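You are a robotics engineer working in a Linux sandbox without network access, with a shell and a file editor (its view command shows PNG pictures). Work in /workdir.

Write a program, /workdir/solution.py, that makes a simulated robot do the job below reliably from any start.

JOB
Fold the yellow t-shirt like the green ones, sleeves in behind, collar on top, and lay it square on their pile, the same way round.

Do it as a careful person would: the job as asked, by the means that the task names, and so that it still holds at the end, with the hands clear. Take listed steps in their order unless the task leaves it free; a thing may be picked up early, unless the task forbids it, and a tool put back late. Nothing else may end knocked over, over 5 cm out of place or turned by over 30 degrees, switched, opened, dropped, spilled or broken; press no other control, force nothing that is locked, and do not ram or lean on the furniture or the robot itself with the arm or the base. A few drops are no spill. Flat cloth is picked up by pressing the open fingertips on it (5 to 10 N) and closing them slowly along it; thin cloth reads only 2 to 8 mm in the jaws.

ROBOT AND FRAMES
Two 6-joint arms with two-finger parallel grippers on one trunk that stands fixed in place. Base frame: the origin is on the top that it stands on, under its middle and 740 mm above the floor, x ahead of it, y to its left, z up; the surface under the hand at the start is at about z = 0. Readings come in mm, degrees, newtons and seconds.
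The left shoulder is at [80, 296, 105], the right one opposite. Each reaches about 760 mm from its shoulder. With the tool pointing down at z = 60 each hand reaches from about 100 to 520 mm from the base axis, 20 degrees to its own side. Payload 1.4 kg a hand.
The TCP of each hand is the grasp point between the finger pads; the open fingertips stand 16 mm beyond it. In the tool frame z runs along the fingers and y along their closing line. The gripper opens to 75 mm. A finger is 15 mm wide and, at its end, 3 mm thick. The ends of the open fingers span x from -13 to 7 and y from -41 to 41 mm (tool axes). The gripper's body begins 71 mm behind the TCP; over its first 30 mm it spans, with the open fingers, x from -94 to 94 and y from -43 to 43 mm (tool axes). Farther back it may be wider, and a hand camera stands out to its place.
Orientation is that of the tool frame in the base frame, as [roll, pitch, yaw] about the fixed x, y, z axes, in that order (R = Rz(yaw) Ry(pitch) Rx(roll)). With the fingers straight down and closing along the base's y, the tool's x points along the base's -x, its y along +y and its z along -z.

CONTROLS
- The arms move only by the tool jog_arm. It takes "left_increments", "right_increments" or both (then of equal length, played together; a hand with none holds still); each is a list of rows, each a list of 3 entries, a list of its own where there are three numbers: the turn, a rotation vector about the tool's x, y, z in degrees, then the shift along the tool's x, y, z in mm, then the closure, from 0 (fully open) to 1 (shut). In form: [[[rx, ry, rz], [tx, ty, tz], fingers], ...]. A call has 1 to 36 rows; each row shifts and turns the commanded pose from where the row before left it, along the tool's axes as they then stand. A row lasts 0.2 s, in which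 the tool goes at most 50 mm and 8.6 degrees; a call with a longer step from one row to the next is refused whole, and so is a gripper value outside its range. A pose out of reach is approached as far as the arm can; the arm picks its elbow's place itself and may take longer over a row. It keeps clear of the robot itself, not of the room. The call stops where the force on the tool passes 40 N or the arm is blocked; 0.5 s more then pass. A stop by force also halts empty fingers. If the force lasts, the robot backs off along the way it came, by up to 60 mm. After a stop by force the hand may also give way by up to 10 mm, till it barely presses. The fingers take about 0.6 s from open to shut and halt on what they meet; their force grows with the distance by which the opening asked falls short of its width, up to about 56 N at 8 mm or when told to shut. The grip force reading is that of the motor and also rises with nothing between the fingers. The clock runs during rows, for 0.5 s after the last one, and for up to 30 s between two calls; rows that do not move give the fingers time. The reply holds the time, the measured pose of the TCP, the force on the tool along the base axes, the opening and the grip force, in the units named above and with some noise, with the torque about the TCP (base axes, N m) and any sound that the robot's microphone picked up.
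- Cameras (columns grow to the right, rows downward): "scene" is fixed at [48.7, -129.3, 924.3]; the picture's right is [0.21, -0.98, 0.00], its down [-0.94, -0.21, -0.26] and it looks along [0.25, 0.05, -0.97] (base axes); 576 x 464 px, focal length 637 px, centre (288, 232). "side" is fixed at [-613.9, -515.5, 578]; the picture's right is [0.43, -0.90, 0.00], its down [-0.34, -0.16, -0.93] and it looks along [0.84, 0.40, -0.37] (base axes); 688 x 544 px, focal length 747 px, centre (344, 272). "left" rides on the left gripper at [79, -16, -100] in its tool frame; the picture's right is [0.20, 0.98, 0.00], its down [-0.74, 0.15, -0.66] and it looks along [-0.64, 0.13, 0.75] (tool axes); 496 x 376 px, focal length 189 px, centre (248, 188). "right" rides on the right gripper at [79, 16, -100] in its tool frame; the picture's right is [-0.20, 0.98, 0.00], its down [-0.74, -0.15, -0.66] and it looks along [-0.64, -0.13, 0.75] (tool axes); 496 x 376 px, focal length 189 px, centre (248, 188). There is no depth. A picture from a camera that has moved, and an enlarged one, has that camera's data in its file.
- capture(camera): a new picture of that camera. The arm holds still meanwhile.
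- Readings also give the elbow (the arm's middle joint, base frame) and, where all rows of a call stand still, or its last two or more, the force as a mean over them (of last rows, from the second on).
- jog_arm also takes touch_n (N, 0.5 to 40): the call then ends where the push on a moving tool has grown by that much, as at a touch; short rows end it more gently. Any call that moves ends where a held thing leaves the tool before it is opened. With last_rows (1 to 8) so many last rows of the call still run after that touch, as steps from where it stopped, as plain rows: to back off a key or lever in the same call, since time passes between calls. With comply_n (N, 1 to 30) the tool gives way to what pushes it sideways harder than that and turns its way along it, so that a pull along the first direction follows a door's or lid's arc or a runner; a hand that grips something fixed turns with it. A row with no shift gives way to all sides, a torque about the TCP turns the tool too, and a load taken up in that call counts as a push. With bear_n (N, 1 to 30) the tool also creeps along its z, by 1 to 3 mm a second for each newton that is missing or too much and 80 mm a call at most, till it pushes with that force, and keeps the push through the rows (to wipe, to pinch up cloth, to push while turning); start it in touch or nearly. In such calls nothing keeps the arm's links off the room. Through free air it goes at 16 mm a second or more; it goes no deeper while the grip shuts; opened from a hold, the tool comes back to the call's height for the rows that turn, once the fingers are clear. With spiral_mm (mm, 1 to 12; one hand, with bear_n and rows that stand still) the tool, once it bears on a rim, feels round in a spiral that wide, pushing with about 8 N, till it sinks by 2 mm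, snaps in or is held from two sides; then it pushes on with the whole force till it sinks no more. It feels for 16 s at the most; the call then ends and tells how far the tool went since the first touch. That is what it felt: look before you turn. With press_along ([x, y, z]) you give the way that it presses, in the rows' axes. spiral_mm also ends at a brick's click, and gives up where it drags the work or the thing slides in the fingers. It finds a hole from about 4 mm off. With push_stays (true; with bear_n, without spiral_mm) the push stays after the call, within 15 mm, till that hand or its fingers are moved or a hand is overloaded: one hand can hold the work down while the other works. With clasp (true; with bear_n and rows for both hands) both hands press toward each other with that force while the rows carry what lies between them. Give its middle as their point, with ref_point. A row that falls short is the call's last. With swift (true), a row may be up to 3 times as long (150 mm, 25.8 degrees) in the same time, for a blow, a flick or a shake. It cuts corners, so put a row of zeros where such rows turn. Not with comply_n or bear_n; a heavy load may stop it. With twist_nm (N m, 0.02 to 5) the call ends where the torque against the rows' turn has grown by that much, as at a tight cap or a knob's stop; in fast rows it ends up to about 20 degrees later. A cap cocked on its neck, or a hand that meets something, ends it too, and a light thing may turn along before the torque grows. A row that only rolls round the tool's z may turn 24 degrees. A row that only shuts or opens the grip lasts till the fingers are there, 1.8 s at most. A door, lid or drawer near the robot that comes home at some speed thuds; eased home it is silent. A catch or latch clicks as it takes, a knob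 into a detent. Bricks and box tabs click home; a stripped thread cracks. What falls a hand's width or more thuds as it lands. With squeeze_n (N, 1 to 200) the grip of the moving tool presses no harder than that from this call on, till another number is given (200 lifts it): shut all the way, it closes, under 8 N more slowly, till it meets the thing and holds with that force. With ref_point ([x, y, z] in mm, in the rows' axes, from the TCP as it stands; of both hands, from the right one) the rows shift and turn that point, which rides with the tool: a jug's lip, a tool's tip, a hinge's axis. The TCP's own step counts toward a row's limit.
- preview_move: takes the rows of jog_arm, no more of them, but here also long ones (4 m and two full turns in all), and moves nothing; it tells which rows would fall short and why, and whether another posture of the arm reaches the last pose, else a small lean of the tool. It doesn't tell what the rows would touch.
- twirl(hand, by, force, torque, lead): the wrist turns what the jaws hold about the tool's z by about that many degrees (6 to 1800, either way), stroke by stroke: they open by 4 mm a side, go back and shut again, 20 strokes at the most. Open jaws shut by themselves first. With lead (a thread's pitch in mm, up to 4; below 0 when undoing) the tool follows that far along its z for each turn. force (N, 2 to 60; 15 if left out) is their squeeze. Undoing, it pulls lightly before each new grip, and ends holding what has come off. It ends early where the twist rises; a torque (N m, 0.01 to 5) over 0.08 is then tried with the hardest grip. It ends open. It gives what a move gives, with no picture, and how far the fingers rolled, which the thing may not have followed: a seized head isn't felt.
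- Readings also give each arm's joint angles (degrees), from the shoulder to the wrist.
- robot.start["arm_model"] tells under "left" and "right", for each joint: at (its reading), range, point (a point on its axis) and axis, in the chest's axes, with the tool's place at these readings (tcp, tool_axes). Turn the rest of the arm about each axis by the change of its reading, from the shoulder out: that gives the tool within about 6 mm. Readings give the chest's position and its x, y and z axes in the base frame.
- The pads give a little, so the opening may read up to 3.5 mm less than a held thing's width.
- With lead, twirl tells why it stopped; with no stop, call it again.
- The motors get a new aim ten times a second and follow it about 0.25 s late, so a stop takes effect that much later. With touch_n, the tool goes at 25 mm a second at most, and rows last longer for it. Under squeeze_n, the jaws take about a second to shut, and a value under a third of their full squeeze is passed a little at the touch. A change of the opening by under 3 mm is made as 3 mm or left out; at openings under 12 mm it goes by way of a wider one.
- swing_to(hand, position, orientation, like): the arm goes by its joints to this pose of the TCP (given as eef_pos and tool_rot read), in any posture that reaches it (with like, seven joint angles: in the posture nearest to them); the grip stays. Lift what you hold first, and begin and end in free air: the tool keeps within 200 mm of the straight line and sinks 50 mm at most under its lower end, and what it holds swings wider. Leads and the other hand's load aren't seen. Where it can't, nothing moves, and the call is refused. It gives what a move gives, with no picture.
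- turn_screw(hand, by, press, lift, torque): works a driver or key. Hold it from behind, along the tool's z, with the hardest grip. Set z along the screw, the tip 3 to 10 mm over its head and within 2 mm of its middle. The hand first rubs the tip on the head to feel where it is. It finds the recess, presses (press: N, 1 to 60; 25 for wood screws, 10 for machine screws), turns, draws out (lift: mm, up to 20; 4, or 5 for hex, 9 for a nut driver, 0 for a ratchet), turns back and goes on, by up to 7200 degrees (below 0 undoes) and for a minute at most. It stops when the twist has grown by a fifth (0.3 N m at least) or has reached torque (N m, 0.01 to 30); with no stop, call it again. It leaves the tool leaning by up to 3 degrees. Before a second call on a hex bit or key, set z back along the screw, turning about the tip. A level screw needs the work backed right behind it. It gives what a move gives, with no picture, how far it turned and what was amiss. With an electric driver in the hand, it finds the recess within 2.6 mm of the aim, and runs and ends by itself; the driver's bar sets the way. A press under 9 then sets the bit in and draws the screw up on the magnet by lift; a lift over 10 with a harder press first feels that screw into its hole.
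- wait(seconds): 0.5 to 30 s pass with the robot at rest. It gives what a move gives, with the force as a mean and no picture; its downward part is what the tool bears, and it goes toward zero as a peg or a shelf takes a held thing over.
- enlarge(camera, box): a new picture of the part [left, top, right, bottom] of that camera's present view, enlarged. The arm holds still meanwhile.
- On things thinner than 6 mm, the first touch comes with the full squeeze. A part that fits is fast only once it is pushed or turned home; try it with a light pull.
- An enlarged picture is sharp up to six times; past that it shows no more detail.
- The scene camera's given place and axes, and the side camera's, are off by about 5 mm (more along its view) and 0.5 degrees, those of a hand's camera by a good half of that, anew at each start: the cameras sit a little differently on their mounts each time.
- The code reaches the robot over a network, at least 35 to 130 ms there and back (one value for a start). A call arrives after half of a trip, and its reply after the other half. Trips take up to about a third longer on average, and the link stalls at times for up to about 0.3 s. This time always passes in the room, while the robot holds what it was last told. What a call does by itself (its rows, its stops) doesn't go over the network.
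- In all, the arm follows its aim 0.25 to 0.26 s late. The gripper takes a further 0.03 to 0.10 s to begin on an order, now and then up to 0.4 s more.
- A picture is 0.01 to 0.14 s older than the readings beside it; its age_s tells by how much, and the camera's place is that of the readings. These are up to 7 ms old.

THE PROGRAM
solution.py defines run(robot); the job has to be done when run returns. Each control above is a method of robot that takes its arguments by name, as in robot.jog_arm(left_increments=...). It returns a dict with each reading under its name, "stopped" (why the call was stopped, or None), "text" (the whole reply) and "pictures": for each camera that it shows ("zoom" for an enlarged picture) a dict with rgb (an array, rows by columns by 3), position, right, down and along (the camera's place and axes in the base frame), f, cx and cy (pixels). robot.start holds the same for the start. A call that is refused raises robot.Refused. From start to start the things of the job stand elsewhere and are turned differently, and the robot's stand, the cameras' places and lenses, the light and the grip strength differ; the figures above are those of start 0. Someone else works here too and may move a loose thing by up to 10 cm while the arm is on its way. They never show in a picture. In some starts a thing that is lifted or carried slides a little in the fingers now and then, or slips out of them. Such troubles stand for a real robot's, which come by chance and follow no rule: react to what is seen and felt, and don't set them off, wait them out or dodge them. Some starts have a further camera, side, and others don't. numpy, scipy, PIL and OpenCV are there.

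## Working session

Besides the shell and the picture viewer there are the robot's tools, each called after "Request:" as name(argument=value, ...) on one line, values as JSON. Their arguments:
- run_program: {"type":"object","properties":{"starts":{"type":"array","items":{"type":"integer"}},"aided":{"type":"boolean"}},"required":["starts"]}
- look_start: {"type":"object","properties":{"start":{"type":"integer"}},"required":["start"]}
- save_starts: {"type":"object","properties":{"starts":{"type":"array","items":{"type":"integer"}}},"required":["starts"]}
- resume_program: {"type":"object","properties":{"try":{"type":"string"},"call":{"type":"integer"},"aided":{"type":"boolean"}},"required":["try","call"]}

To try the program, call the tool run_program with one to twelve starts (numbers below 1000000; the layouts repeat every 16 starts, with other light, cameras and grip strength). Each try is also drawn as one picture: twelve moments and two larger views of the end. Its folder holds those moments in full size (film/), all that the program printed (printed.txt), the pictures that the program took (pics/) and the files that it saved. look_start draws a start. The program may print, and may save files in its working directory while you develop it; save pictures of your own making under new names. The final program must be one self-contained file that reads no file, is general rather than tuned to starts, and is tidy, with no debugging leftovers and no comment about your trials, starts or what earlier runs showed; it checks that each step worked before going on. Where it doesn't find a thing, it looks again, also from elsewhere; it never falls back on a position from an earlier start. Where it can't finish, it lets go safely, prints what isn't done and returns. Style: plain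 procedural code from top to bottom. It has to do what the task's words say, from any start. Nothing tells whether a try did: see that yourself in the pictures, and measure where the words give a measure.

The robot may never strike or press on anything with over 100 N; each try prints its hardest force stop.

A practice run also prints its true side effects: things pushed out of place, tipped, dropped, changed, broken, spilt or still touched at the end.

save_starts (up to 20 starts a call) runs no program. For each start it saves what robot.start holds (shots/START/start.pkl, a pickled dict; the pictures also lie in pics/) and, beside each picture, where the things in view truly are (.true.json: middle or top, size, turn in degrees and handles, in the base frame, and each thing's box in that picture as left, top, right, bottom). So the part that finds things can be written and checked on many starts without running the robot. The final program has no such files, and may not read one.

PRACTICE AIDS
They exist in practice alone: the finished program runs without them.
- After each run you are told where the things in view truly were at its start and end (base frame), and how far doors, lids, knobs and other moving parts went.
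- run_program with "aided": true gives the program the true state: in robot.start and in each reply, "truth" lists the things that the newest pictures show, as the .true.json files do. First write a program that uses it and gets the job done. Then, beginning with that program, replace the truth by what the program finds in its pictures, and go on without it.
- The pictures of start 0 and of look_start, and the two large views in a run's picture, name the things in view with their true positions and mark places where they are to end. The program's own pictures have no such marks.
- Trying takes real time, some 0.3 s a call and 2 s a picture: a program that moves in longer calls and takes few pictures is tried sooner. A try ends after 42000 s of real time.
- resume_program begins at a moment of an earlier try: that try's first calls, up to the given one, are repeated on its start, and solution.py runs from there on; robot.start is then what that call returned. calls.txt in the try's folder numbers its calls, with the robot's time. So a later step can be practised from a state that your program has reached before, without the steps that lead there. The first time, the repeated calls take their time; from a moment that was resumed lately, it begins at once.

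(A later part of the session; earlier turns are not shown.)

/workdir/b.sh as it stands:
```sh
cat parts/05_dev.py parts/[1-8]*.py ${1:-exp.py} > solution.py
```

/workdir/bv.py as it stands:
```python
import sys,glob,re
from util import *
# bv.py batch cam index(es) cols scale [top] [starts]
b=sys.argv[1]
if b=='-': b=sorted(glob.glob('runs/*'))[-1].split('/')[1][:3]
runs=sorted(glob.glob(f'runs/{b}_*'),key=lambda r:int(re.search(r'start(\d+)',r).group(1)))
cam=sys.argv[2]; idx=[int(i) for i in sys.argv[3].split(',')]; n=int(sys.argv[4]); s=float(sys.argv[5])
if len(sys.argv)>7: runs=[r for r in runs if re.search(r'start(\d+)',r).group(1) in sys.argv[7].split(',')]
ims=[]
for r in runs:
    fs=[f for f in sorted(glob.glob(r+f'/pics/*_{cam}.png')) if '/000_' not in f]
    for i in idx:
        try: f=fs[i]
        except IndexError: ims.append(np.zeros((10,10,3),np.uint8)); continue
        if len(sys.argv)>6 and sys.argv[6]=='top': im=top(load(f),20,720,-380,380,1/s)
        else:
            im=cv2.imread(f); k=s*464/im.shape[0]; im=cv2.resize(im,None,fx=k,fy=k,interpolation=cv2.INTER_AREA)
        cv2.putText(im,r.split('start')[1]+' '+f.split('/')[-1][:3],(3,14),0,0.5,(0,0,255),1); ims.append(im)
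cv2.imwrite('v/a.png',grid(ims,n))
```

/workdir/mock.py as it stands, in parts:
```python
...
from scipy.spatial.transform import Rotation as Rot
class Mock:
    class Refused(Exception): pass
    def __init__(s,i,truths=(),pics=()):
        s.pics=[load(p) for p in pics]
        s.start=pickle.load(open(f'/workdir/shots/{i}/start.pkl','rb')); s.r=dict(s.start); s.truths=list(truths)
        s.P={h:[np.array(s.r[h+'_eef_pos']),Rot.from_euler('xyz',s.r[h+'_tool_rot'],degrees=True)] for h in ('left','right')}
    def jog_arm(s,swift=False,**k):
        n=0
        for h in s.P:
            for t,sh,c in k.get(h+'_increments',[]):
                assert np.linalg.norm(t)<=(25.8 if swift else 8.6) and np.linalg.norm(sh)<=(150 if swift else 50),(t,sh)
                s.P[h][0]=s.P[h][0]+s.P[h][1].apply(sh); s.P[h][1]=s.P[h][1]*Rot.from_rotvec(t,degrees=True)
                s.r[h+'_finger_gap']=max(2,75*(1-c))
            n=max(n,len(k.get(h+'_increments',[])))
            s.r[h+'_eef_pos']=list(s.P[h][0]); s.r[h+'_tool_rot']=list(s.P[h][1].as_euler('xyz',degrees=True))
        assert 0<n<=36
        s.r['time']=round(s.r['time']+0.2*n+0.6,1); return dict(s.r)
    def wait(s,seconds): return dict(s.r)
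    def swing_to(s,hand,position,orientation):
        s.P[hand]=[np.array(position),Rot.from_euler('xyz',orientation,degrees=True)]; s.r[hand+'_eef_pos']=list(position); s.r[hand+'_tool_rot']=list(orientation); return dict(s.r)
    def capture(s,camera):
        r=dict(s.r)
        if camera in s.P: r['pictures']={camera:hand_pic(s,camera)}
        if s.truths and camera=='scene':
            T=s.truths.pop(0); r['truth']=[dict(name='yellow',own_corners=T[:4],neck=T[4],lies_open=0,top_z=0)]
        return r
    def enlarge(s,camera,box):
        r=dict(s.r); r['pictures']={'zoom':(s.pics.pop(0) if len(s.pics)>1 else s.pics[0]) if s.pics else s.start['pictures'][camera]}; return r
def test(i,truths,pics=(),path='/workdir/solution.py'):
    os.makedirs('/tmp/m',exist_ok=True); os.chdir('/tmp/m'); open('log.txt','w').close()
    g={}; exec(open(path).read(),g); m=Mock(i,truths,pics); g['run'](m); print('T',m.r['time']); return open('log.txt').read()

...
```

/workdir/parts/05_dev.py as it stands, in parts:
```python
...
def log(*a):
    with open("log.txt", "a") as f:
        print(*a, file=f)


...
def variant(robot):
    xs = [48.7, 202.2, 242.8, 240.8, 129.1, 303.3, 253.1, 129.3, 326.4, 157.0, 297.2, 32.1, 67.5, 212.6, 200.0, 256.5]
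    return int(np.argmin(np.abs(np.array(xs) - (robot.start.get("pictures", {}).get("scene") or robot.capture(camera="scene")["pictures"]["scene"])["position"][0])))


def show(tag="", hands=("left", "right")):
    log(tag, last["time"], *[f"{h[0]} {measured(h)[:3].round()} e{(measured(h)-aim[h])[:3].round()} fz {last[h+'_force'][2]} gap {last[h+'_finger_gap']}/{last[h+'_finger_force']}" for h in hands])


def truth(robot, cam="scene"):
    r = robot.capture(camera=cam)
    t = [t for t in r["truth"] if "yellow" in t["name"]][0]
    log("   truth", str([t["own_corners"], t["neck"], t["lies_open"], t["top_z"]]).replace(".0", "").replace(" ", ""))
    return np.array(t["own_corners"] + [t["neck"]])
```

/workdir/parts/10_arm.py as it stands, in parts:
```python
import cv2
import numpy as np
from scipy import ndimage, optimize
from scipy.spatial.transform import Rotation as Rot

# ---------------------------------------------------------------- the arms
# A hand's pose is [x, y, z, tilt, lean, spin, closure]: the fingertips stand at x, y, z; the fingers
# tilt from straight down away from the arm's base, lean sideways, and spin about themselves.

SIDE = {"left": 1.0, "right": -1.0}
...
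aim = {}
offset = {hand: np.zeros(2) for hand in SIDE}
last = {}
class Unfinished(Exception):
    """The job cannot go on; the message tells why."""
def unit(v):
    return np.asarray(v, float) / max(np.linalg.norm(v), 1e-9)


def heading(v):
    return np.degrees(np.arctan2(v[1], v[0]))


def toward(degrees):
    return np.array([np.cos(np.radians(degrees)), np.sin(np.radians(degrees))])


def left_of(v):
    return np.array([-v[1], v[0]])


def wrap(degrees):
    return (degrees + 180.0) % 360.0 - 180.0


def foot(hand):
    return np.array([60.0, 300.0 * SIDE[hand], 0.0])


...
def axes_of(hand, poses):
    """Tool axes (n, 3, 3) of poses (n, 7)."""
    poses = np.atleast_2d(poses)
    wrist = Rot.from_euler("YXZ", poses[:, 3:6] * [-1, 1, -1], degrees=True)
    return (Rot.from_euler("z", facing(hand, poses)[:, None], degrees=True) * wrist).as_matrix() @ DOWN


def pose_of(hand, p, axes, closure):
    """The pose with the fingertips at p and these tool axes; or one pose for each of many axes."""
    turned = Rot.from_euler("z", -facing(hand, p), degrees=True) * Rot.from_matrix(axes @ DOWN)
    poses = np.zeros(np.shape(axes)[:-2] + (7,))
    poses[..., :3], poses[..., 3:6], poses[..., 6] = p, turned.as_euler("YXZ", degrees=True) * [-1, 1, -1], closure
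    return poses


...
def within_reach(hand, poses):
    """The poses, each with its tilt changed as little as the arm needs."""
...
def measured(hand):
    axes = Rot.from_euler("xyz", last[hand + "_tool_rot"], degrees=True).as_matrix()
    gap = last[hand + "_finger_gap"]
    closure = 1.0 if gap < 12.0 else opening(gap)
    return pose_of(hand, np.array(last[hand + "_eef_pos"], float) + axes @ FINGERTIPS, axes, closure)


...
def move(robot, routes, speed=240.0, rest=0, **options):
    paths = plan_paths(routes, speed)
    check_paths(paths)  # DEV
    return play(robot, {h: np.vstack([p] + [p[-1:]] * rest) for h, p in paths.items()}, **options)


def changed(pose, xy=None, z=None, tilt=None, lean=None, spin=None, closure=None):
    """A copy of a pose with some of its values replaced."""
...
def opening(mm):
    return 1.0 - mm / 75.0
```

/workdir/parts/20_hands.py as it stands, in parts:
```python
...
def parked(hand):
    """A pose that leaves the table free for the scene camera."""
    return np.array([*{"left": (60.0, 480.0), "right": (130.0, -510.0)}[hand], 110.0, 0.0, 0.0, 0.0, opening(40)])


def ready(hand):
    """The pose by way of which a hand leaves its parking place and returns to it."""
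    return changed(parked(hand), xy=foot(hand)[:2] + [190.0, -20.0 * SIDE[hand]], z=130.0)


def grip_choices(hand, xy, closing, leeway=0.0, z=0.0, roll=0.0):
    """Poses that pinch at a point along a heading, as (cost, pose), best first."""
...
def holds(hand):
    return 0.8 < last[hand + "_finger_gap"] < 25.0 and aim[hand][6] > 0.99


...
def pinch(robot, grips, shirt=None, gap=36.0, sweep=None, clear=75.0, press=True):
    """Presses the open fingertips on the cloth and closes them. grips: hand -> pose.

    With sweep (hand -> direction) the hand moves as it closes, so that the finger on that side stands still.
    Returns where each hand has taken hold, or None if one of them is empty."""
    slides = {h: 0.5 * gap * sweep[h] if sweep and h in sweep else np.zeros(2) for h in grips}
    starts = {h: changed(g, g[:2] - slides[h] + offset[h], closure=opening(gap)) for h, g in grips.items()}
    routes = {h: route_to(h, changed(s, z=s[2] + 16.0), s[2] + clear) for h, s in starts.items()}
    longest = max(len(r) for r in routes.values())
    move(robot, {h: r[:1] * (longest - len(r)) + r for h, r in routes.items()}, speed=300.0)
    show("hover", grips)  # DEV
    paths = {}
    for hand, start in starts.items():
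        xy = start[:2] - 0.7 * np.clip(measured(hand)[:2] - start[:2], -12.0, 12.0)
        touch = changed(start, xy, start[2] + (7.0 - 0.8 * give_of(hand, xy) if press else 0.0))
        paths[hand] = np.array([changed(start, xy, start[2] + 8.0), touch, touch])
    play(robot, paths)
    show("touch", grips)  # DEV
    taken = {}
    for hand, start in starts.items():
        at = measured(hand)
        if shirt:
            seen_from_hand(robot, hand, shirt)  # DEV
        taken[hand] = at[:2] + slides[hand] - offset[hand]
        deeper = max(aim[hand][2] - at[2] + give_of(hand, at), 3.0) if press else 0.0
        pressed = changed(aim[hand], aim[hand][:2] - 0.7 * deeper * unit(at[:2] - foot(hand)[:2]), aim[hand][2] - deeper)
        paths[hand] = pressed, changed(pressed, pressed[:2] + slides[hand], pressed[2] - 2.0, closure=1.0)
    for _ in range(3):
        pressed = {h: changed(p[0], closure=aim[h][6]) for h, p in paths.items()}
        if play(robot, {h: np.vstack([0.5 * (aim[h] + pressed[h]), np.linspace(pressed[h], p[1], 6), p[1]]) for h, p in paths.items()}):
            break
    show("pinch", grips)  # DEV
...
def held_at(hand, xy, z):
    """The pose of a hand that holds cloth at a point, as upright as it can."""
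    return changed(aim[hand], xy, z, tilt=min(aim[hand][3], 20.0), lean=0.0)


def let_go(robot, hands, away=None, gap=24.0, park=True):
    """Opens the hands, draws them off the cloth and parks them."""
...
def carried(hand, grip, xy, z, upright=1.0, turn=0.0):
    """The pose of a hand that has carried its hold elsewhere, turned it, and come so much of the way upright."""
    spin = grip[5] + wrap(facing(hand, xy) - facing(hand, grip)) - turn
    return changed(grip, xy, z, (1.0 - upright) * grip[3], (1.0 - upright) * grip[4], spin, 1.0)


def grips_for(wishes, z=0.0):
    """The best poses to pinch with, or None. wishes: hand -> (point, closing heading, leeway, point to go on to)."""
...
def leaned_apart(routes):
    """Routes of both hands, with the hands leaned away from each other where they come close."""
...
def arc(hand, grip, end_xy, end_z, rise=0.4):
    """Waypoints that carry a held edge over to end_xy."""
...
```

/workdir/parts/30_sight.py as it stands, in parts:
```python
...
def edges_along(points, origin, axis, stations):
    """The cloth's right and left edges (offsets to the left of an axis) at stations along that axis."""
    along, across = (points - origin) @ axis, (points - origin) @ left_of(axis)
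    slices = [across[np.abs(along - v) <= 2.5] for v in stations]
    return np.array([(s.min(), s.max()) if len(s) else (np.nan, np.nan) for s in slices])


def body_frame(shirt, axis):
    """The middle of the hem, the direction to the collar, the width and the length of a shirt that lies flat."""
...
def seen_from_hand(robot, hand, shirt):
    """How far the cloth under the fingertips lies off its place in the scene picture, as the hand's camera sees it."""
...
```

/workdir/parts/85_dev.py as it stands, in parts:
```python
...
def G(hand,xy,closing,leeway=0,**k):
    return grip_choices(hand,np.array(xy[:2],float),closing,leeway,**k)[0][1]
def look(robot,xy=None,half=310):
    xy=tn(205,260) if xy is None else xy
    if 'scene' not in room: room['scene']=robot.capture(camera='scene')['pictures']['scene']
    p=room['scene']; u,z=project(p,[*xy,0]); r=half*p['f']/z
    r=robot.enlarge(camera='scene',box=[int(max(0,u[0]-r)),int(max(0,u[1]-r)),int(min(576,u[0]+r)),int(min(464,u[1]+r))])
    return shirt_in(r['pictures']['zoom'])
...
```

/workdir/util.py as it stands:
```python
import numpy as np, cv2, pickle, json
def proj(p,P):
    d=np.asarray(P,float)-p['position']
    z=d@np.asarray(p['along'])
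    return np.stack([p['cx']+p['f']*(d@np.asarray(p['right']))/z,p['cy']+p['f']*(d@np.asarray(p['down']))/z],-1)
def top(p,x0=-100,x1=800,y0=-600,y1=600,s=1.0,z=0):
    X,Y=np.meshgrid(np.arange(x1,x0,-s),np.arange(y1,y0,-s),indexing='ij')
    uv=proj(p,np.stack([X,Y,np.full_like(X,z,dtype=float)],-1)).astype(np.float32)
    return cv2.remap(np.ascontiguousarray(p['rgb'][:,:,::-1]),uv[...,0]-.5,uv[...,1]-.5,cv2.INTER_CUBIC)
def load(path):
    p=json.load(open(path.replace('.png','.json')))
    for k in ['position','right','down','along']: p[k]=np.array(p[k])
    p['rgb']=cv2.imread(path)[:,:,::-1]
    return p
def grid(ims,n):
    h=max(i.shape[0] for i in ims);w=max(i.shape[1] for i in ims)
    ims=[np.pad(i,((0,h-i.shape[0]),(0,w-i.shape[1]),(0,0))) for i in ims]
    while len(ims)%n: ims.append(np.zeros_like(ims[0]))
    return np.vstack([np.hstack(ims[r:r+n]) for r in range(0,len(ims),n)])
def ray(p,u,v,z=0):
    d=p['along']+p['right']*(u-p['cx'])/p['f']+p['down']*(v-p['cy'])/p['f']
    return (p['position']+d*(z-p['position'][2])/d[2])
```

View /workdir/v/a.png

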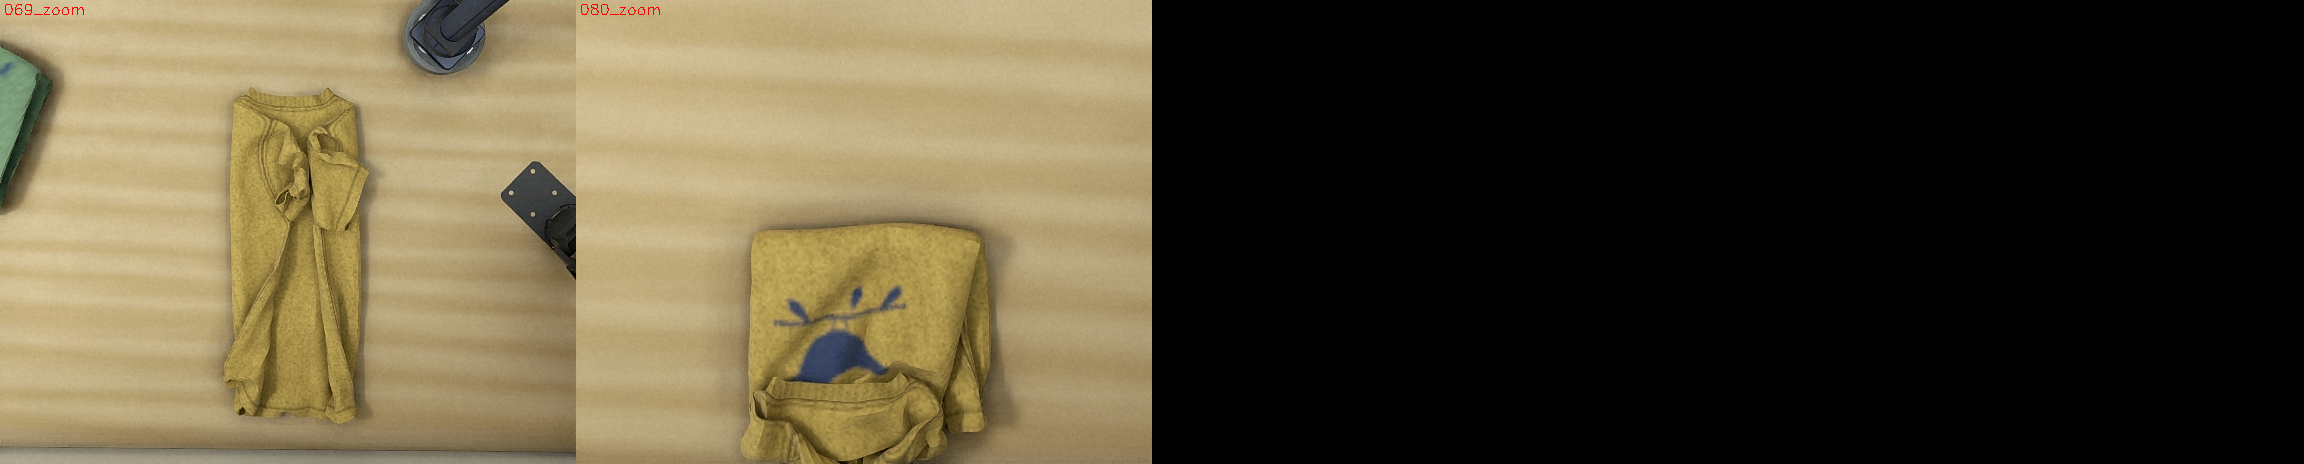

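```bash
cd /workdir && python3 - <<'E'
s=open('/workdir/parts/20_hands.py').read()
s=s.replace('''        if shirt:
            seen_from_hand(robot, hand, shirt)  # DEV
''','''        if shirt:
            robot.capture(camera=hand)  # DEV
''').replace('''    show("hover", grips)  # DEV
''','').replace('''    show("touch", grips)  # DEV
''','')
open('/workdir/parts/20_hands.py','w').write(s)
E
cat > exp.py <<'E'
def H(h,xy,z): return held_at(h,xy,z)
def take(robot,wishes,shirt=None,tries=2,deeper=None,**k):
    z=k.pop('z',0.0); taken={}
    for attempt in range(tries):
        grips=grips_for(wishes,z)
        if grips is None: raise Unfinished('no grip %s'%wishes)
        if attempt==0: first=dict(grips)
        todo={h:(g if attempt==0 else changed(first[h],first[h][:2]+(deeper[h] if deeper else 0))) for h,g in grips.items() if not holds(h)}
        if attempt:
            move(robot,{h:[changed(aim[h],z=aim[h][2]+45,closure=opening(30))] for h in todo})
        t=pinch(robot,todo,shirt,**{**k,**({'clear':30} if attempt else {})})
        for h in todo: taken[h]=changed(todo[h],measured(h)[:2],closure=1.0)
        if t: return taken
    raise Unfinished('empty')
def side_fold(robot,shirt,body,s,half=101.0):
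    hem,axis=body['hem'],body['axis']; out=s*left_of(axis); P=shirt['points']
    stations=np.arange(280.0,365.0,5.0)
    e=np.abs(edges_along(P,hem,axis,stations)[:,int(s>0)])
    k=np.nanargmax(e+0.3*stations)
    u0=abs(edges_along(P,hem,axis,[25.0])[0,int(s>0)])
    v0=edges_along(P,hem,-left_of(axis),[-s*(u0-20)])[0,0]
    sh=hem+axis*stations[k]+out*(e[k]-16)
    if s<0:
        wishes={'left':(hem+axis*(v0+18)+out*(u0-16),heading(out),15,None),'right':(sh,heading(out),15,None)}
        sweep={'left':-out,'right':-out}
    else:
        wishes={'left':(hem+axis*(v0+13)+out*(u0-13),heading(out-axis)+90,15,None),'right':(sh,heading(out),15,None)}
        sweep={'right':-out}
    g=take(robot,wishes,shirt,sweep=sweep,deeper={'left':(axis-out)*8,'right':-out*10})
    routes={}
    for h in g:
        u=(wishes[h][0]-hem)@out; end=wishes[h][0]+offset[h]+out*2*(half-u)
        routes[h]=arc(h,g[h],end,12.0,0.4)
        for i,p in enumerate(routes[h]):
            R=Rot.from_rotvec(np.array([*left_of(-out),0])*30*i/6,degrees=True).as_matrix()
            routes[h][i]=pose_of(h,p[:3],R@axes_of(h,p)[0],1.0)
    move(robot,routes,speed=130)
    let_go(robot,g,away={h:-out*18 for h in g},gap=20)
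def half_fold(robot,shirt,body,length=228):
    hem,axis=body['hem'],body['axis']; c=left_of(axis); P=shirt['points']
    e=edges_along(P,hem,axis,[25.0])[0]; wishes={}; line=body['length']-length
    mid=np.nanmean(edges_along(P,hem,axis,np.arange(300,380,10)))
    for hand,u in (('left',e[0]+14),('right',e[1]-14)):
        v0=edges_along(P,hem,-c,[-u])[0,0]+14
        wishes[hand]=(hem+axis*v0+c*u,heading(axis),90,hem+axis*(2*line-v0)+c*(u-e.mean()+mid))
    g=take(robot,wishes,shirt,deeper={'left':(axis+c)*8,'right':(axis-c)*8})
    move(robot,leaned_apart({h:arc(h,g[h],wishes[h][3]+offset[h],26.0,0.36) for h in g}),speed=170); show('half')
    let_go(robot,g,away={h:axis*15 for h in g},gap=20)
def box(shirt,axis):
    P=shirt['points']; c0=P.mean(0); best=None
    for a in np.arange(-20,21,1.0):
        d=toward(heading(axis)+a); q=np.stack([(P-c0)@d,(P-c0)@left_of(d)],1); lo,hi=np.percentile(q,[1,99],axis=0)
        if best is None or np.prod(hi-lo)<best[0]: best=(np.prod(hi-lo),d,c0+d*(lo+hi)[0]/2+left_of(d)*(lo+hi)[1]/2,(hi-lo)/0.98)
    log('box',best[2].round(),round(heading(best[1])),best[3].round(),round(shirt['area']/np.prod(best[3]),2))
    return best[2],best[1],best[3]
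def job(robot,v):
    move(robot,{'left':[ready('left'),parked('left')],'right':[changed(aim['right'],(250,-250),130)]},speed=300)
    pinch(robot,{'right':G('right',(168,-183),130,45,z=19)},gap=45,press=False)
    move(robot,{'right':[H('right',(185,-170),120),H('right',(290,-40,),420),H('right',(300,60),510),H('right',(320,190),490),H('right',(250,-275),25)]},speed=260)
    T=truth(robot); look(robot,(300,0),290)
    d=unit(T[3,:2]-aim['right'][:2])
    take(robot,{'left':(T[3,:2]-d*22,heading(d),90,None)},deeper={'left':-d*10})
    tc=210; w=205; far,near,top=440,90,340
    move(robot,{'left':[H('left',tn(tc-w,300),300),H('left',tn(tc-w,far-30),top+40),H('left',tn(tc-w,far),top+20),H('left',tn(tc-w,far),top+20)],'right':[H('right',tn(tc+w,250),300),H('right',tn(tc+w,far-30),top+40),H('right',tn(tc+w,far),top+20)]},speed=240,rest=2)
    move(robot,{h:[H(h,tn(tc-s*w,far-25),top),H(h,tn(tc-s*w+10,near+15),20)] for h,s in SIDE.items()},speed=260)
    let_go(robot,SIDE)
    T=truth(robot); look(robot)
    a,b=sorted(T[:2,:2],key=lambda p:p@TT); e=unit(b-a); f=left_of(e)
    if np.linalg.norm(a-b)<250: raise Unfinished('not open')
    ins=17
    take(robot,{'left':(a+e*ins-f*ins,heading(f),90,None),'right':(b-e*ins-f*ins,heading(f),90,None)},deeper={'left':(e-f)*8,'right':(-e-f)*8})
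    w=141
    move(robot,{h:[H(h,aim[h][:2]-N*20,80),H(h,tn(tc-s*w,250),400),H(h,tn(tc-s*w,80),480)] for h,s in SIDE.items()},speed=260,rest=2)
    move(robot,{h:[H(h,tn(tc-s*w,30),450),H(h,tn(tc-s*w,438),12)] for h,s in SIDE.items()},speed=260)
    let_go(robot,SIDE,away={'left':N*8,'right':N*8})
    shirt=look(robot); body=body_frame(shirt,-N); r=robot.capture(camera='scene'); T=truth(robot)
    off=T[:2,:2].mean(0)-body['hem']; log('scene off',off.round(),body['width'].round(),body['length'].round())
    for h in SIDE: offset[h]=np.clip(off,-15,15)
    for s in (-1,1):
        side_fold(robot,shirt,body,s)
        shirt=look(robot)
    log(np.round(edges_along(shirt['points'],body['hem'],body['axis'],np.arange(20,400,50))).T.tolist())
    half_fold(robot,shirt,body_frame(shirt,-N))
    shirt=look(robot,tn(tc,160),200); c,d,(L,W)=box(shirt,N); truth(robot)
    g=[t for t in robot.start['truth'] if 'green' in t['name'] and t['centre'][2]>20][0]
    pc=np.array(g['centre'][:2]); pd=toward(g['yaw']+90); pl=left_of(pd)
    if v%3!=1:
        xy=c+d*(L/2-(14 if v%3==0 else 18))
        end=pc-pd*(L/2-14)
        ch=[p for _,p in grip_choices('right',xy,heading(d)+(0 if v%3==0 else 90),15) if v%3 or p[5]>0]
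        grip=changed(ch[0],closure=1.0)
        if not pinch(robot,{'right':grip},shirt): raise Unfinished('fold grip')
        turn=wrap(heading(pd)-heading(d))
        C=lambda p,z,k:changed(q:=carried('right',grip,p,z,1,turn*k),spin=np.clip(q[5],-110,110))
        move(robot,{'right':[C(xy,20,0),C(xy-d*50,140,0),C(xy-d*90,L+50,0)]},speed=160,rest=2)
        for cam in ('scene','left'): robot.capture(camera=cam)
        if 'side' in robot.start['pictures']: robot.enlarge(camera='side',box=[150,50,600,400])
        move(robot,{'right':[C(pc+pd*(L/2+25),L+75,1)]},speed=160,rest=3)
        move(robot,{'right':[C(pc+pd*(L/2),L+45,1),C(end,42+22,1)]},speed=160); show('placed',['right'])
        let_go(robot,['right'],away={'right':-pd*12},gap=24)
    else:
        l=left_of(d)
        wishes={h:(c+d*(L/2-14)+l*s*(W/2-15),heading(d),90,tn(tc-s*75,400)) for h,s in SIDE.items()}
        g=take(robot,wishes,shirt,deeper={h:-d*10 for h in SIDE})
        w=W/2-15
        R=lambda pts:leaned_apart({h:[carried(h,g[h],tn(tc-s*w,n),z,1) for n,z in pts] for h,s in SIDE.items()})
        n0=c@N+L/2-14
        move(robot,R([(n0,20),(n0-50,140),(n0-60,L+30),(400,L+40)]),speed=160,rest=3)
        move(robot,R([(385,L),(400-L-10,22)]),speed=160)
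        let_go(robot,SIDE,away={h:-N*12 for h in SIDE})
        shirt=look(robot,tn(tc,290),200); c,d,(L,W)=box(shirt,N); truth(robot)
        d0=unit(-d*L-left_of(d)*W); d1=unit(-pd*L-pl*W); reach=np.hypot(L,W)/2-22
        xy=c+d0*reach; end=pc+d1*reach
        grip=changed(G('right',xy,heading(d0)+90,30),closure=1.0)
        if not pinch(robot,{'right':grip},shirt): raise Unfinished('corner grip')
        from scipy.interpolate import CubicHermiteSpline as CH
        a,b=xy-d0*190,end-d1*190; k=np.linalg.norm(b-a); sp=CH([0,1],[a,b],[d0*k,d1*k]); route=[]
        for s_ in np.linspace(0,1,15)[1:]:
            t=unit(sp(s_,1)); p=sp(s_)+t*190; q=carried('right',grip,p,min(25+300*s_,85,64+150*(1-s_)),1,wrap(heading(t)-heading(d0)))
            route.append(changed(q,spin=np.clip(q[5],-110,110)))
        move(robot,{'right':route},speed=120); show('placed',['right'])
        let_go(robot,['right'],away={'right':d1*12},gap=24)
    truth(robot); look(robot,pc,200)
    view=within_reach('right',[*(pc-unit(pc-foot('right')[:2])*60),200,0,0,0,0])[0]
    move(robot,{'right':[changed(aim['right'],z=200),view]},speed=300); robot.capture(camera='right')
def run(robot):
    last.update(robot.start)
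    for h in SIDE: aim[h]=measured(h)
    try: job(robot,variant(robot))
    except Unfinished as e: log('UNFINISHED',str(e)[:150])
E
sh b.sh
python3 - <<'E'
s=open('/workdir/mock.py').read()
s=s.replace("s.r=dict(s.start); s.truths","s.start['truth']=[dict(name='green',centre=PILE[i][:2]+[31],yaw=PILE[i][2])]; s.r=dict(s.start); s.truths")
s=s.replace("class Mock:","PILE=[[449,-400,-61],[397,-492,-24],[500,-366,-57],[450,-426,-71],[472,-367,-62],[474,-321,-73],[525,-378,-11],[406,-432,-29],[475,-325,-52],[524,-372,-68],[470,-387,-26],[469,-441,-32]]\nclass Mock:")
s=s.replace("s.pics=[load(p) for p in pics]","s.pics=[load(p) if isinstance(p,str) else p for p in pics]")
s=s.replace("r=dict(s.r); r['pictures']={'zoom':(s.pics","r=dict(s.r)\n        if camera=='side': return r\n        r['pictures']={'zoom':(s.pics")
s+='''
import cv2
N=np.array([.7,.714]);TT=np.array([.714,-.7])
def syn(poly):
    from util import proj
    p=dict(position=np.array([300.,0,900]),right=np.array([0,-1.,0]),down=np.array([-1.,0,0]),along=np.array([0,0,-1.]),f=500,cx=350,cy=350)
    im=np.full((700,700,3),(215,180,130),np.uint8); cv2.fillPoly(im,[proj(p,[[*(t*TT+n*N),0] for t,n in poly]).astype(np.int32)],(200,170,70)); p['rgb']=im; return p
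def rect(t0,t1,n0,n1): return syn([(t0,n0),(t1,n0),(t1,n1),(t0,n1)])
'''
open('/workdir/mock.py','w').write(s)
E
cat > t.py <<'E'
from mock import *
tn=lambda t,n:[*(t*TT+n*N),0]
T1=[[0,0,0]]*3+[[320,190,0],[0,0,0]]; T2=[tn(50,400),tn(370,400)]+[[0,0,0]]*3; T3=[tn(50,457),tn(370,457)]+[[0,0,0]]*3
flat=syn([(52,457),(368,457),(368,190),(400,180),(385,100),(270,42),(150,42),(35,100),(20,180),(52,190)])
for i in [0,1,2,6,7,11]: print(i,test(i,[T1,T2]+[T3]*9,[flat,flat,flat,flat,rect(120,300,42,457),rect(120,300,42,262),rect(120,300,160,380)]))
E
python3 t.py | grep -v "truth\|^pinch\|^folded\|^hover\|^touch\|^box\|^\[\[\|^scene\|^$\|^half"
```

```text
T 113.4
0 pinch 7.0 r [ 168. -183.   17.] e[-0.  0. -0.] fz -0.5 gap 2/0.1
REACH right -8.2 [500. 102. -39.  32.   2.  -2.   1.]
placed 107.4 r [ 365. -447.   64.] e[-0. -0. -0.] fz -0.5 gap 2/0.1
T 127.4
1 pinch 7.0 r [ 168. -183.   17.] e[-0.  0. -0.] fz -0.7 gap 2/0.0
REACH right -8.2 [500. 102. -39.  32.   2.  -2.   1.]
placed 121.2 r [ 429. -609.   64.] e[ 0.  0. -0.] fz -0.7 gap 2/0.0
T 113.6
2 pinch 7.0 r [ 168. -183.   17.] e[ 0. -0. -0.] fz 0.4 gap 2/0.0
REACH right -8.2 [500. 102. -39.  32.   2.  -2.   1.]
placed 107.6 r [ 419. -418.   64.] e[ 0.  0. -0.] fz 0.4 gap 2/0.0
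T 113.4
6 pinch 7.0 r [ 168. -183.   17.] e[-0.  0. -0.] fz -0.1 gap 2/0.0
REACH right -8.2 [500. 102. -39.  32.   2.  -2.   1.]
placed 107.0 r [ 507. -472.   64.] e[ 0.  0. -0.] fz -0.1 gap 2/0.0
T 127.0
7 pinch 7.0 r [ 168. -183.   17.] e[ 0.  0. -0.] fz -0.6 gap 2/0.2
REACH right -8.2 [500. 102. -39.  32.   2.  -2.   1.]
placed 120.8 r [ 427. -551.   64.] e[ 0. -0. -0.] fz -0.6 gap 2/0.2
T 113.6
11 pinch 7.0 r [ 168. -183.   17.] e[0. 0. 0.] fz 0.1 gap 2/0.0
REACH right -8.2 [500. 102. -39.  32.   2.  -2.   1.]
placed 107.4 r [ 418. -523.   64.] e[ 0.  0. -0.] fz 0.1 gap 2/0.0
```

Request:
run_program(starts=[0,1,2,3,4,5,6,7,8,9,10,11], aided=true)

```text
start 0: the program ran to its end; ended at 144 s after 76 calls; force stops 0; side effects: none; picture: runs/016_start0/film.png
truly, at the start (base frame, mm): yellow stamped t-shirt middle [228.0, -173.0, 30.0], its own corners (two of the hem, then the upper outer ends) [[195.0, -189.0, 2.0], [161.0, -141.0, 2.0], [174.0, -181.0, 23.0], [252.0, -148.0, 2.0]], the middle of its top edge [207.0, -104.0, 2.0], 21% lying open; folded green t-shirt middle [449.0, -400.0, 31.0], turned -61.0 degrees; folded green t-shirt middle [455.0, -392.0, 10.0], turned -63.0 degrees
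truly, at the end (base frame, mm): yellow stamped t-shirt middle [463.0, -383.0, 63.0], its own corners (two of the hem, then the upper outer ends) [[432.0, -285.0, 36.0], [511.0, -360.0, 45.0], [546.0, -394.0, 43.0], [500.0, -268.0, 20.0]], the middle of its top edge [510.0, -366.0, 61.0], 24% lying open; folded green t-shirt middle [449.0, -400.0, 31.0], turned -61.0 degrees; folded green t-shirt middle [455.0, -392.0, 10.0], turned -63.0 degrees

start 1: the program ran to its end; ended at 181 s after 87 calls; force stops 0; side effects: none; picture: runs/016_start1/film.png
truly, at the start (base frame, mm): yellow stamped t-shirt middle [228.0, -173.0, 30.0], its own corners (two of the hem, then the upper outer ends) [[195.0, -189.0, 2.0], [161.0, -141.0, 2.0], [174.0, -181.0, 23.0], [252.0, -148.0, 2.0]], the middle of its top edge [207.0, -104.0, 2.0], 21% lying open; folded green t-shirt middle [397.0, -492.0, 31.0], turned -24.0 degrees; folded green t-shirt middle [397.0, -480.0, 10.0], turned -27.0 degrees
truly, at the end (base frame, mm): yellow stamped t-shirt middle [353.0, -475.0, 51.0], its own corners (two of the hem, then the upper outer ends) [[314.0, -446.0, 2.0], [416.0, -443.0, 43.0], [429.0, -462.0, 47.0], [292.0, -446.0, 48.0]], the middle of its top edge [360.0, -368.0, 18.0], 24% lying open; folded green t-shirt middle [409.0, -522.0, 31.0], turned -18.0 degrees; folded green t-shirt middle [398.0, -482.0, 10.0], turned -27.0 degrees

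start 2: the program ran to its end; ended at 148 s after 71 calls; force stops 0; side effects: none; picture: runs/016_start2/film.png
truly, at the start (base frame, mm): yellow stamped t-shirt middle [228.0, -173.0, 30.0], its own corners (two of the hem, then the upper outer ends) [[195.0, -189.0, 2.0], [161.0, -141.0, 2.0], [174.0, -181.0, 23.0], [252.0, -148.0, 2.0]], the middle of its top edge [207.0, -104.0, 2.0], 21% lying open; folded green t-shirt middle [500.0, -366.0, 31.0], turned -57.0 degrees; folded green t-shirt middle [508.0, -360.0, 10.0], turned -60.0 degrees
truly, at the end (base frame, mm): yellow stamped t-shirt middle [531.0, -331.0, 62.0], its own corners (two of the hem, then the upper outer ends) [[530.0, -271.0, 52.0], [524.0, -371.0, 43.0], [629.0, -292.0, 52.0], [562.0, -198.0, 11.0]], the middle of its top edge [551.0, -302.0, 47.0], 24% lying open; folded green t-shirt middle [500.0, -366.0, 31.0], turned -57.0 degrees; folded green t-shirt middle [508.0, -360.0, 10.0], turned -60.0 degrees

start 3: the program ran to its end; ended at 152 s after 78 calls; force stops 0; side effects: none; picture: runs/016_start3/film.png
truly, at the start (base frame, mm): yellow stamped t-shirt middle [228.0, -173.0, 30.0], its own corners (two of the hem, then the upper outer ends) [[195.0, -189.0, 2.0], [161.0, -141.0, 2.0], [174.0, -181.0, 23.0], [252.0, -148.0, 2.0]], the middle of its top edge [207.0, -104.0, 2.0], 21% lying open; folded green t-shirt middle [450.0, -426.0, 31.0], turned -71.0 degrees; folded green t-shirt middle [453.0, -417.0, 10.0], turned -73.0 degrees
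truly, at the end (base frame, mm): yellow stamped t-shirt middle [450.0, -419.0, 64.0], its own corners (two of the hem, then the upper outer ends) [[473.0, -356.0, 67.0], [528.0, -384.0, 44.0], [590.0, -432.0, 38.0], [425.0, -335.0, 45.0]], the middle of its top edge [522.0, -415.0, 75.0], 23% lying open; folded green t-shirt middle [450.0, -426.0, 31.0], turned -71.0 degrees; folded green t-shirt middle [453.0, -417.0, 10.0], turned -73.0 degrees

start 4: the program ran to its end; ended at 77 s after 38 calls; force stops 0; side effects: fair tee is still touched; picture: runs/016_start4/film.png
truly, at the start (base frame, mm): yellow stamped t-shirt middle [228.0, -173.0, 30.0], its own corners (two of the hem, then the upper outer ends) [[195.0, -189.0, 2.0], [161.0, -141.0, 2.0], [174.0, -181.0, 23.0], [252.0, -148.0, 2.0]], the middle of its top edge [207.0, -104.0, 2.0], 21% lying open; folded green t-shirt middle [472.0, -367.0, 31.0], turned -62.0 degrees; folded green t-shirt middle [478.0, -359.0, 10.0], turned -64.0 degrees
truly, at the end (base frame, mm): yellow stamped t-shirt middle [319.0, 27.0, 6.0], its own corners (two of the hem, then the upper outer ends) [[376.0, 298.0, 2.0], [577.0, 70.0, 2.0], [370.0, -129.0, 1.0], [150.0, 82.0, 1.0]], the middle of its top edge [176.0, -109.0, 2.0], 89% lying open

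start 5: the program ran to its end; ended at 147 s after 76 calls; force stops 0; side effects: none; picture: runs/016_start5/film.png
truly, at the start (base frame, mm): yellow stamped t-shirt middle [228.0, -173.0, 30.0], its own corners (two of the hem, then the upper outer ends) [[195.0, -189.0, 2.0], [161.0, -141.0, 2.0], [174.0, -181.0, 23.0], [252.0, -148.0, 2.0]], the middle of its top edge [207.0, -104.0, 2.0], 21% lying open; folded green t-shirt middle [474.0, -321.0, 31.0], turned -73.0 degrees; folded green t-shirt middle [477.0, -312.0, 10.0], turned -76.0 degrees
truly, at the end (base frame, mm): yellow stamped t-shirt middle [490.0, -302.0, 60.0], its own corners (two of the hem, then the upper outer ends) [[567.0, -277.0, 48.0], [589.0, -352.0, 43.0], [616.0, -343.0, 26.0], [521.0, -193.0, 3.0]], the middle of its top edge [513.0, -344.0, 48.0], 26% lying open; folded green t-shirt middle [474.0, -321.0, 31.0], turned -73.0 degrees; folded green t-shirt middle [477.0, -312.0, 10.0], turned -76.0 degrees

start 6: the program ran to its end; ended at 128 s after 63 calls; force stops 0; side effects: fair tee is still touched; picture: runs/016_start6/film.png
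truly, at the start (base frame, mm): yellow stamped t-shirt middle [228.0, -173.0, 30.0], its own corners (two of the hem, then the upper outer ends) [[195.0, -189.0, 2.0], [161.0, -141.0, 2.0], [174.0, -181.0, 23.0], [252.0, -148.0, 2.0]], the middle of its top edge [207.0, -104.0, 2.0], 21% lying open; folded green t-shirt middle [525.0, -378.0, 31.0], turned -11.0 degrees; folded green t-shirt middle [524.0, -370.0, 10.0], turned -14.0 degrees
truly, at the end (base frame, mm): yellow stamped t-shirt middle [324.0, 36.0, 9.0], its own corners (two of the hem, then the upper outer ends) [[467.0, 218.0, 18.0], [515.0, 143.0, 17.0], [271.0, -74.0, 34.0], [233.0, 17.0, 20.0]], the middle of its top edge [179.0, -93.0, 2.0], 51% lying open

start 7: the program ran to its end; ended at 174 s after 79 calls; force stops 1, the hardest at 56 N; side effects: none; picture: runs/016_start7/film.png
truly, at the start (base frame, mm): yellow stamped t-shirt middle [228.0, -173.0, 30.0], its own corners (two of the hem, then the upper outer ends) [[195.0, -189.0, 2.0], [161.0, -141.0, 2.0], [174.0, -181.0, 23.0], [252.0, -148.0, 2.0]], the middle of its top edge [207.0, -104.0, 2.0], 21% lying open; folded green t-shirt middle [406.0, -432.0, 31.0], turned -29.0 degrees; folded green t-shirt middle [404.0, -417.0, 10.0], turned -31.0 degrees
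truly, at the end (base frame, mm): yellow stamped t-shirt middle [410.0, -425.0, 55.0], its own corners (two of the hem, then the upper outer ends) [[305.0, -309.0, 2.0], [455.0, -347.0, 49.0], [450.0, -418.0, 57.0], [385.0, -351.0, 47.0]], the middle of its top edge [478.0, -339.0, 42.0], 33% lying open; folded green t-shirt middle [406.0, -432.0, 31.0], turned -29.0 degrees; folded green t-shirt middle [404.0, -417.0, 10.0], turned -31.0 degrees

start 8: the program ran to its end; ended at 33 s after 17 calls; force stops 0; side effects: none; picture: runs/016_start8/film.png
truly, at the start (base frame, mm): yellow stamped t-shirt middle [228.0, -173.0, 30.0], its own corners (two of the hem, then the upper outer ends) [[195.0, -189.0, 2.0], [161.0, -141.0, 2.0], [174.0, -181.0, 23.0], [252.0, -148.0, 2.0]], the middle of its top edge [207.0, -104.0, 2.0], 21% lying open; folded green t-shirt middle [475.0, -325.0, 31.0], turned -52.0 degrees; folded green t-shirt middle [485.0, -320.0, 10.0], turned -54.0 degrees
truly, at the end (base frame, mm): yellow stamped t-shirt middle [193.0, 21.0, 13.0], its own corners (two of the hem, then the upper outer ends) [[95.0, 196.0, 4.0], [141.0, 52.0, 1.0], [310.0, -185.0, 1.0], [142.0, 142.0, 18.0]], the middle of its top edge [105.0, -41.0, 2.0], 43% lying open; folded green t-shirt middle [475.0, -325.0, 31.0], turned -52.0 degrees; folded green t-shirt middle [485.0, -320.0, 10.0], turned -54.0 degrees

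start 9: the program ran to its end; ended at 73 s after 37 calls; force stops 0; side effects: fair tee is still touched; picture: runs/016_start9/film.png
truly, at the start (base frame, mm): yellow stamped t-shirt middle [228.0, -173.0, 30.0], its own corners (two of the hem, then the upper outer ends) [[195.0, -189.0, 2.0], [161.0, -141.0, 2.0], [174.0, -181.0, 23.0], [252.0, -148.0, 2.0]], the middle of its top edge [207.0, -104.0, 2.0], 21% lying open; folded green t-shirt middle [524.0, -372.0, 31.0], turned -68.0 degrees; folded green t-shirt middle [528.0, -362.0, 10.0], turned -71.0 degrees
truly, at the end (base frame, mm): yellow stamped t-shirt middle [304.0, 28.0, 7.0], its own corners (two of the hem, then the upper outer ends) [[371.0, 294.0, 1.0], [557.0, 78.0, 2.0], [346.0, -131.0, 1.0], [144.0, 73.0, 2.0]], the middle of its top edge [169.0, -106.0, 23.0], 84% lying open

start 10: the program ran to its end; ended at 153 s after 85 calls; force stops 0; side effects: none; picture: runs/016_start10/film.png
truly, at the start (base frame, mm): yellow stamped t-shirt middle [228.0, -173.0, 30.0], its own corners (two of the hem, then the upper outer ends) [[195.0, -189.0, 2.0], [161.0, -141.0, 2.0], [174.0, -181.0, 23.0], [252.0, -148.0, 2.0]], the middle of its top edge [207.0, -104.0, 2.0], 21% lying open; folded green t-shirt middle [470.0, -387.0, 31.0], turned -26.0 degrees; folded green t-shirt middle [469.0, -374.0, 10.0], turned -28.0 degrees
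truly, at the end (base frame, mm): yellow stamped t-shirt middle [456.0, -367.0, 50.0], its own corners (two of the hem, then the upper outer ends) [[370.0, -233.0, 2.0], [530.0, -347.0, 43.0], [518.0, -337.0, 53.0], [377.0, -296.0, 33.0]], the middle of its top edge [497.0, -268.0, 37.0], 34% lying open; folded green t-shirt middle [470.0, -387.0, 31.0], turned -26.0 degrees; folded green t-shirt middle [469.0, -374.0, 10.0], turned -28.0 degrees

start 11: the program ran to its end; ended at 115 s after 63 calls; force stops 0; side effects: none; picture: runs/016_start11/film.png
truly, at the start (base frame, mm): yellow stamped t-shirt middle [228.0, -173.0, 30.0], its own corners (two of the hem, then the upper outer ends) [[195.0, -189.0, 2.0], [161.0, -141.0, 2.0], [174.0, -181.0, 23.0], [252.0, -148.0, 2.0]], the middle of its top edge [207.0, -104.0, 2.0], 21% lying open; folded green t-shirt middle [469.0, -441.0, 31.0], turned -32.0 degrees; folded green t-shirt middle [468.0, -425.0, 10.0], turned -35.0 degrees
truly, at the end (base frame, mm): yellow stamped t-shirt middle [228.0, -31.0, 14.0], its own corners (two of the hem, then the upper outer ends) [[122.0, -87.0, 18.0], [147.0, -152.0, 19.0], [244.0, -37.0, 10.0], [177.0, 30.0, 9.0]], the middle of its top edge [166.0, -82.0, 2.0], 28% lying open
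```

```bash
cd /workdir && b=$(ls runs | tail -1 | cut -c1-3); for k in 0 1 2 3 4 5 6 7 8 9 10 11; do echo "$k: $(grep -h 'UNFIN\|STOP\|^box\|^scene' runs/${b}_start$k/log.txt | cut -c1-70 | tr '\n' '|')"; done; python3 bv.py - zoom 2,4,5,-1 12 0.33
```

```text
0: scene off [-22.  -7.] 313.0 426.0|box [268. -35.] 43 [194. 215.] 0.96|
1: scene off [ 5. 15.] 311.0 413.0|STOP stopped in row 2 (left hand): the held thing left the tool; the c|box [234. -55.] 41 [203. 194.] 0.96|STOP stopped in row 4 (left hand): the held thing left the tool; the c|box [361.  -8.] 26 [171. 203.] 0.8|
2: scene off [2. 5.] 316.0 419.0|box [257. -42.] 42 [215. 204.] 0.97|
3: STOP stopped in row 6 (left hand): the held thing left the tool; the c|scene off [-8.  8.] 318.0 428.0|box [233. -39.] 44 [211. 238.] 0.93|
4: scene off [-8. -0.] 319.0 435.0|UNFINISHED empty|
5: scene off [-4.  2.] 315.0 423.0|box [235. -43.] 43 [216. 199.] 0.93|
6: scene off [-9.  9.] 318.0 423.0|STOP stopped in row 6 (left hand): the held thing left the tool; the c|UNFINISHED empty|
7: STOP stopped in row 13 (right hand): the force on the tool passed its |scene off [7. 8.] 316.0 417.0|box [232. -50.] 47 [213. 195.] 0.94|box [325.  33.] 34 [201. 262.] 0.9|
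8: UNFINISHED not open|
9: scene off [-10.  -1.] 308.0 426.0|UNFINISHED empty|
10: scene off [ 4. -6.] 322.0 431.0|box [238. -64.] 42 [233. 187.] 0.96|STOP stopped in row 5 (left hand): the held thing left the tool; the c|box [312.  26.] 41 [206. 253.] 0.92|
11: scene off [1. 5.] 317.0 421.0|STOP None ["row 2 (row 2: the arm would meet the robot's body; short b|box [228. -37.] 36 [184. 199.] 0.71|STOP None ['row 3 (row 3: the arm would meet the other arm; short by 5|STOP None ['row 1 (row 1: the arm would meet the other arm; short by 8|UNFINISHED fold grip|
```

View /workdir/v/a.png

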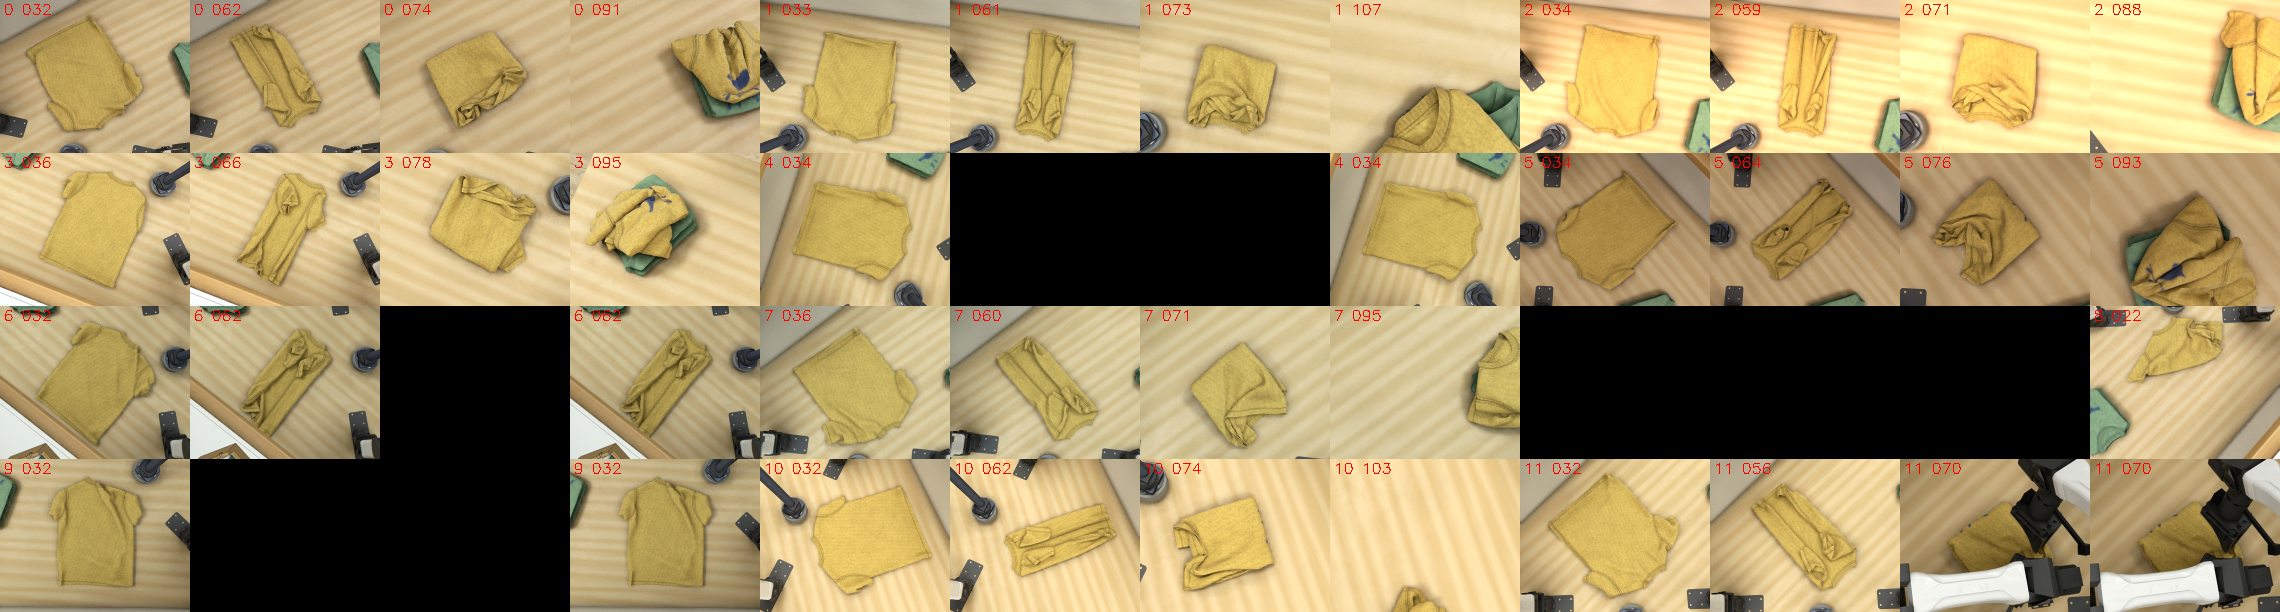

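```bash
cd /workdir && python3 - <<'E'
import glob
from util import *
ims=[]
for k,picks in [(1,[('zoom',4),('zoom',5),('zoom',6),('right',-1)]),(7,[('zoom',4),('zoom',5),('zoom',6),('right',-1)]),(10,[('zoom',4),('zoom',5),('zoom',6),('right',-1)]),(2,[('zoom',4),('zoom',5),('scene',-2),('right',-1)])]:
    for cam,i in picks:
        f=[f for f in sorted(glob.glob(f'runs/016_start{k}/pics/*_{cam}.png')) if '/000_' not in f][i]
        im=cv2.imread(f); s=330/im.shape[0]; im=cv2.resize(im,None,fx=s,fy=s,interpolation=cv2.INTER_AREA); cv2.putText(im,f'{k} {f[-13:-4]}',(3,14),0,.5,(0,0,255),1); ims.append(im)
cv2.imwrite('v/a.png',grid(ims,4))
E
```

```text
(no output)
```

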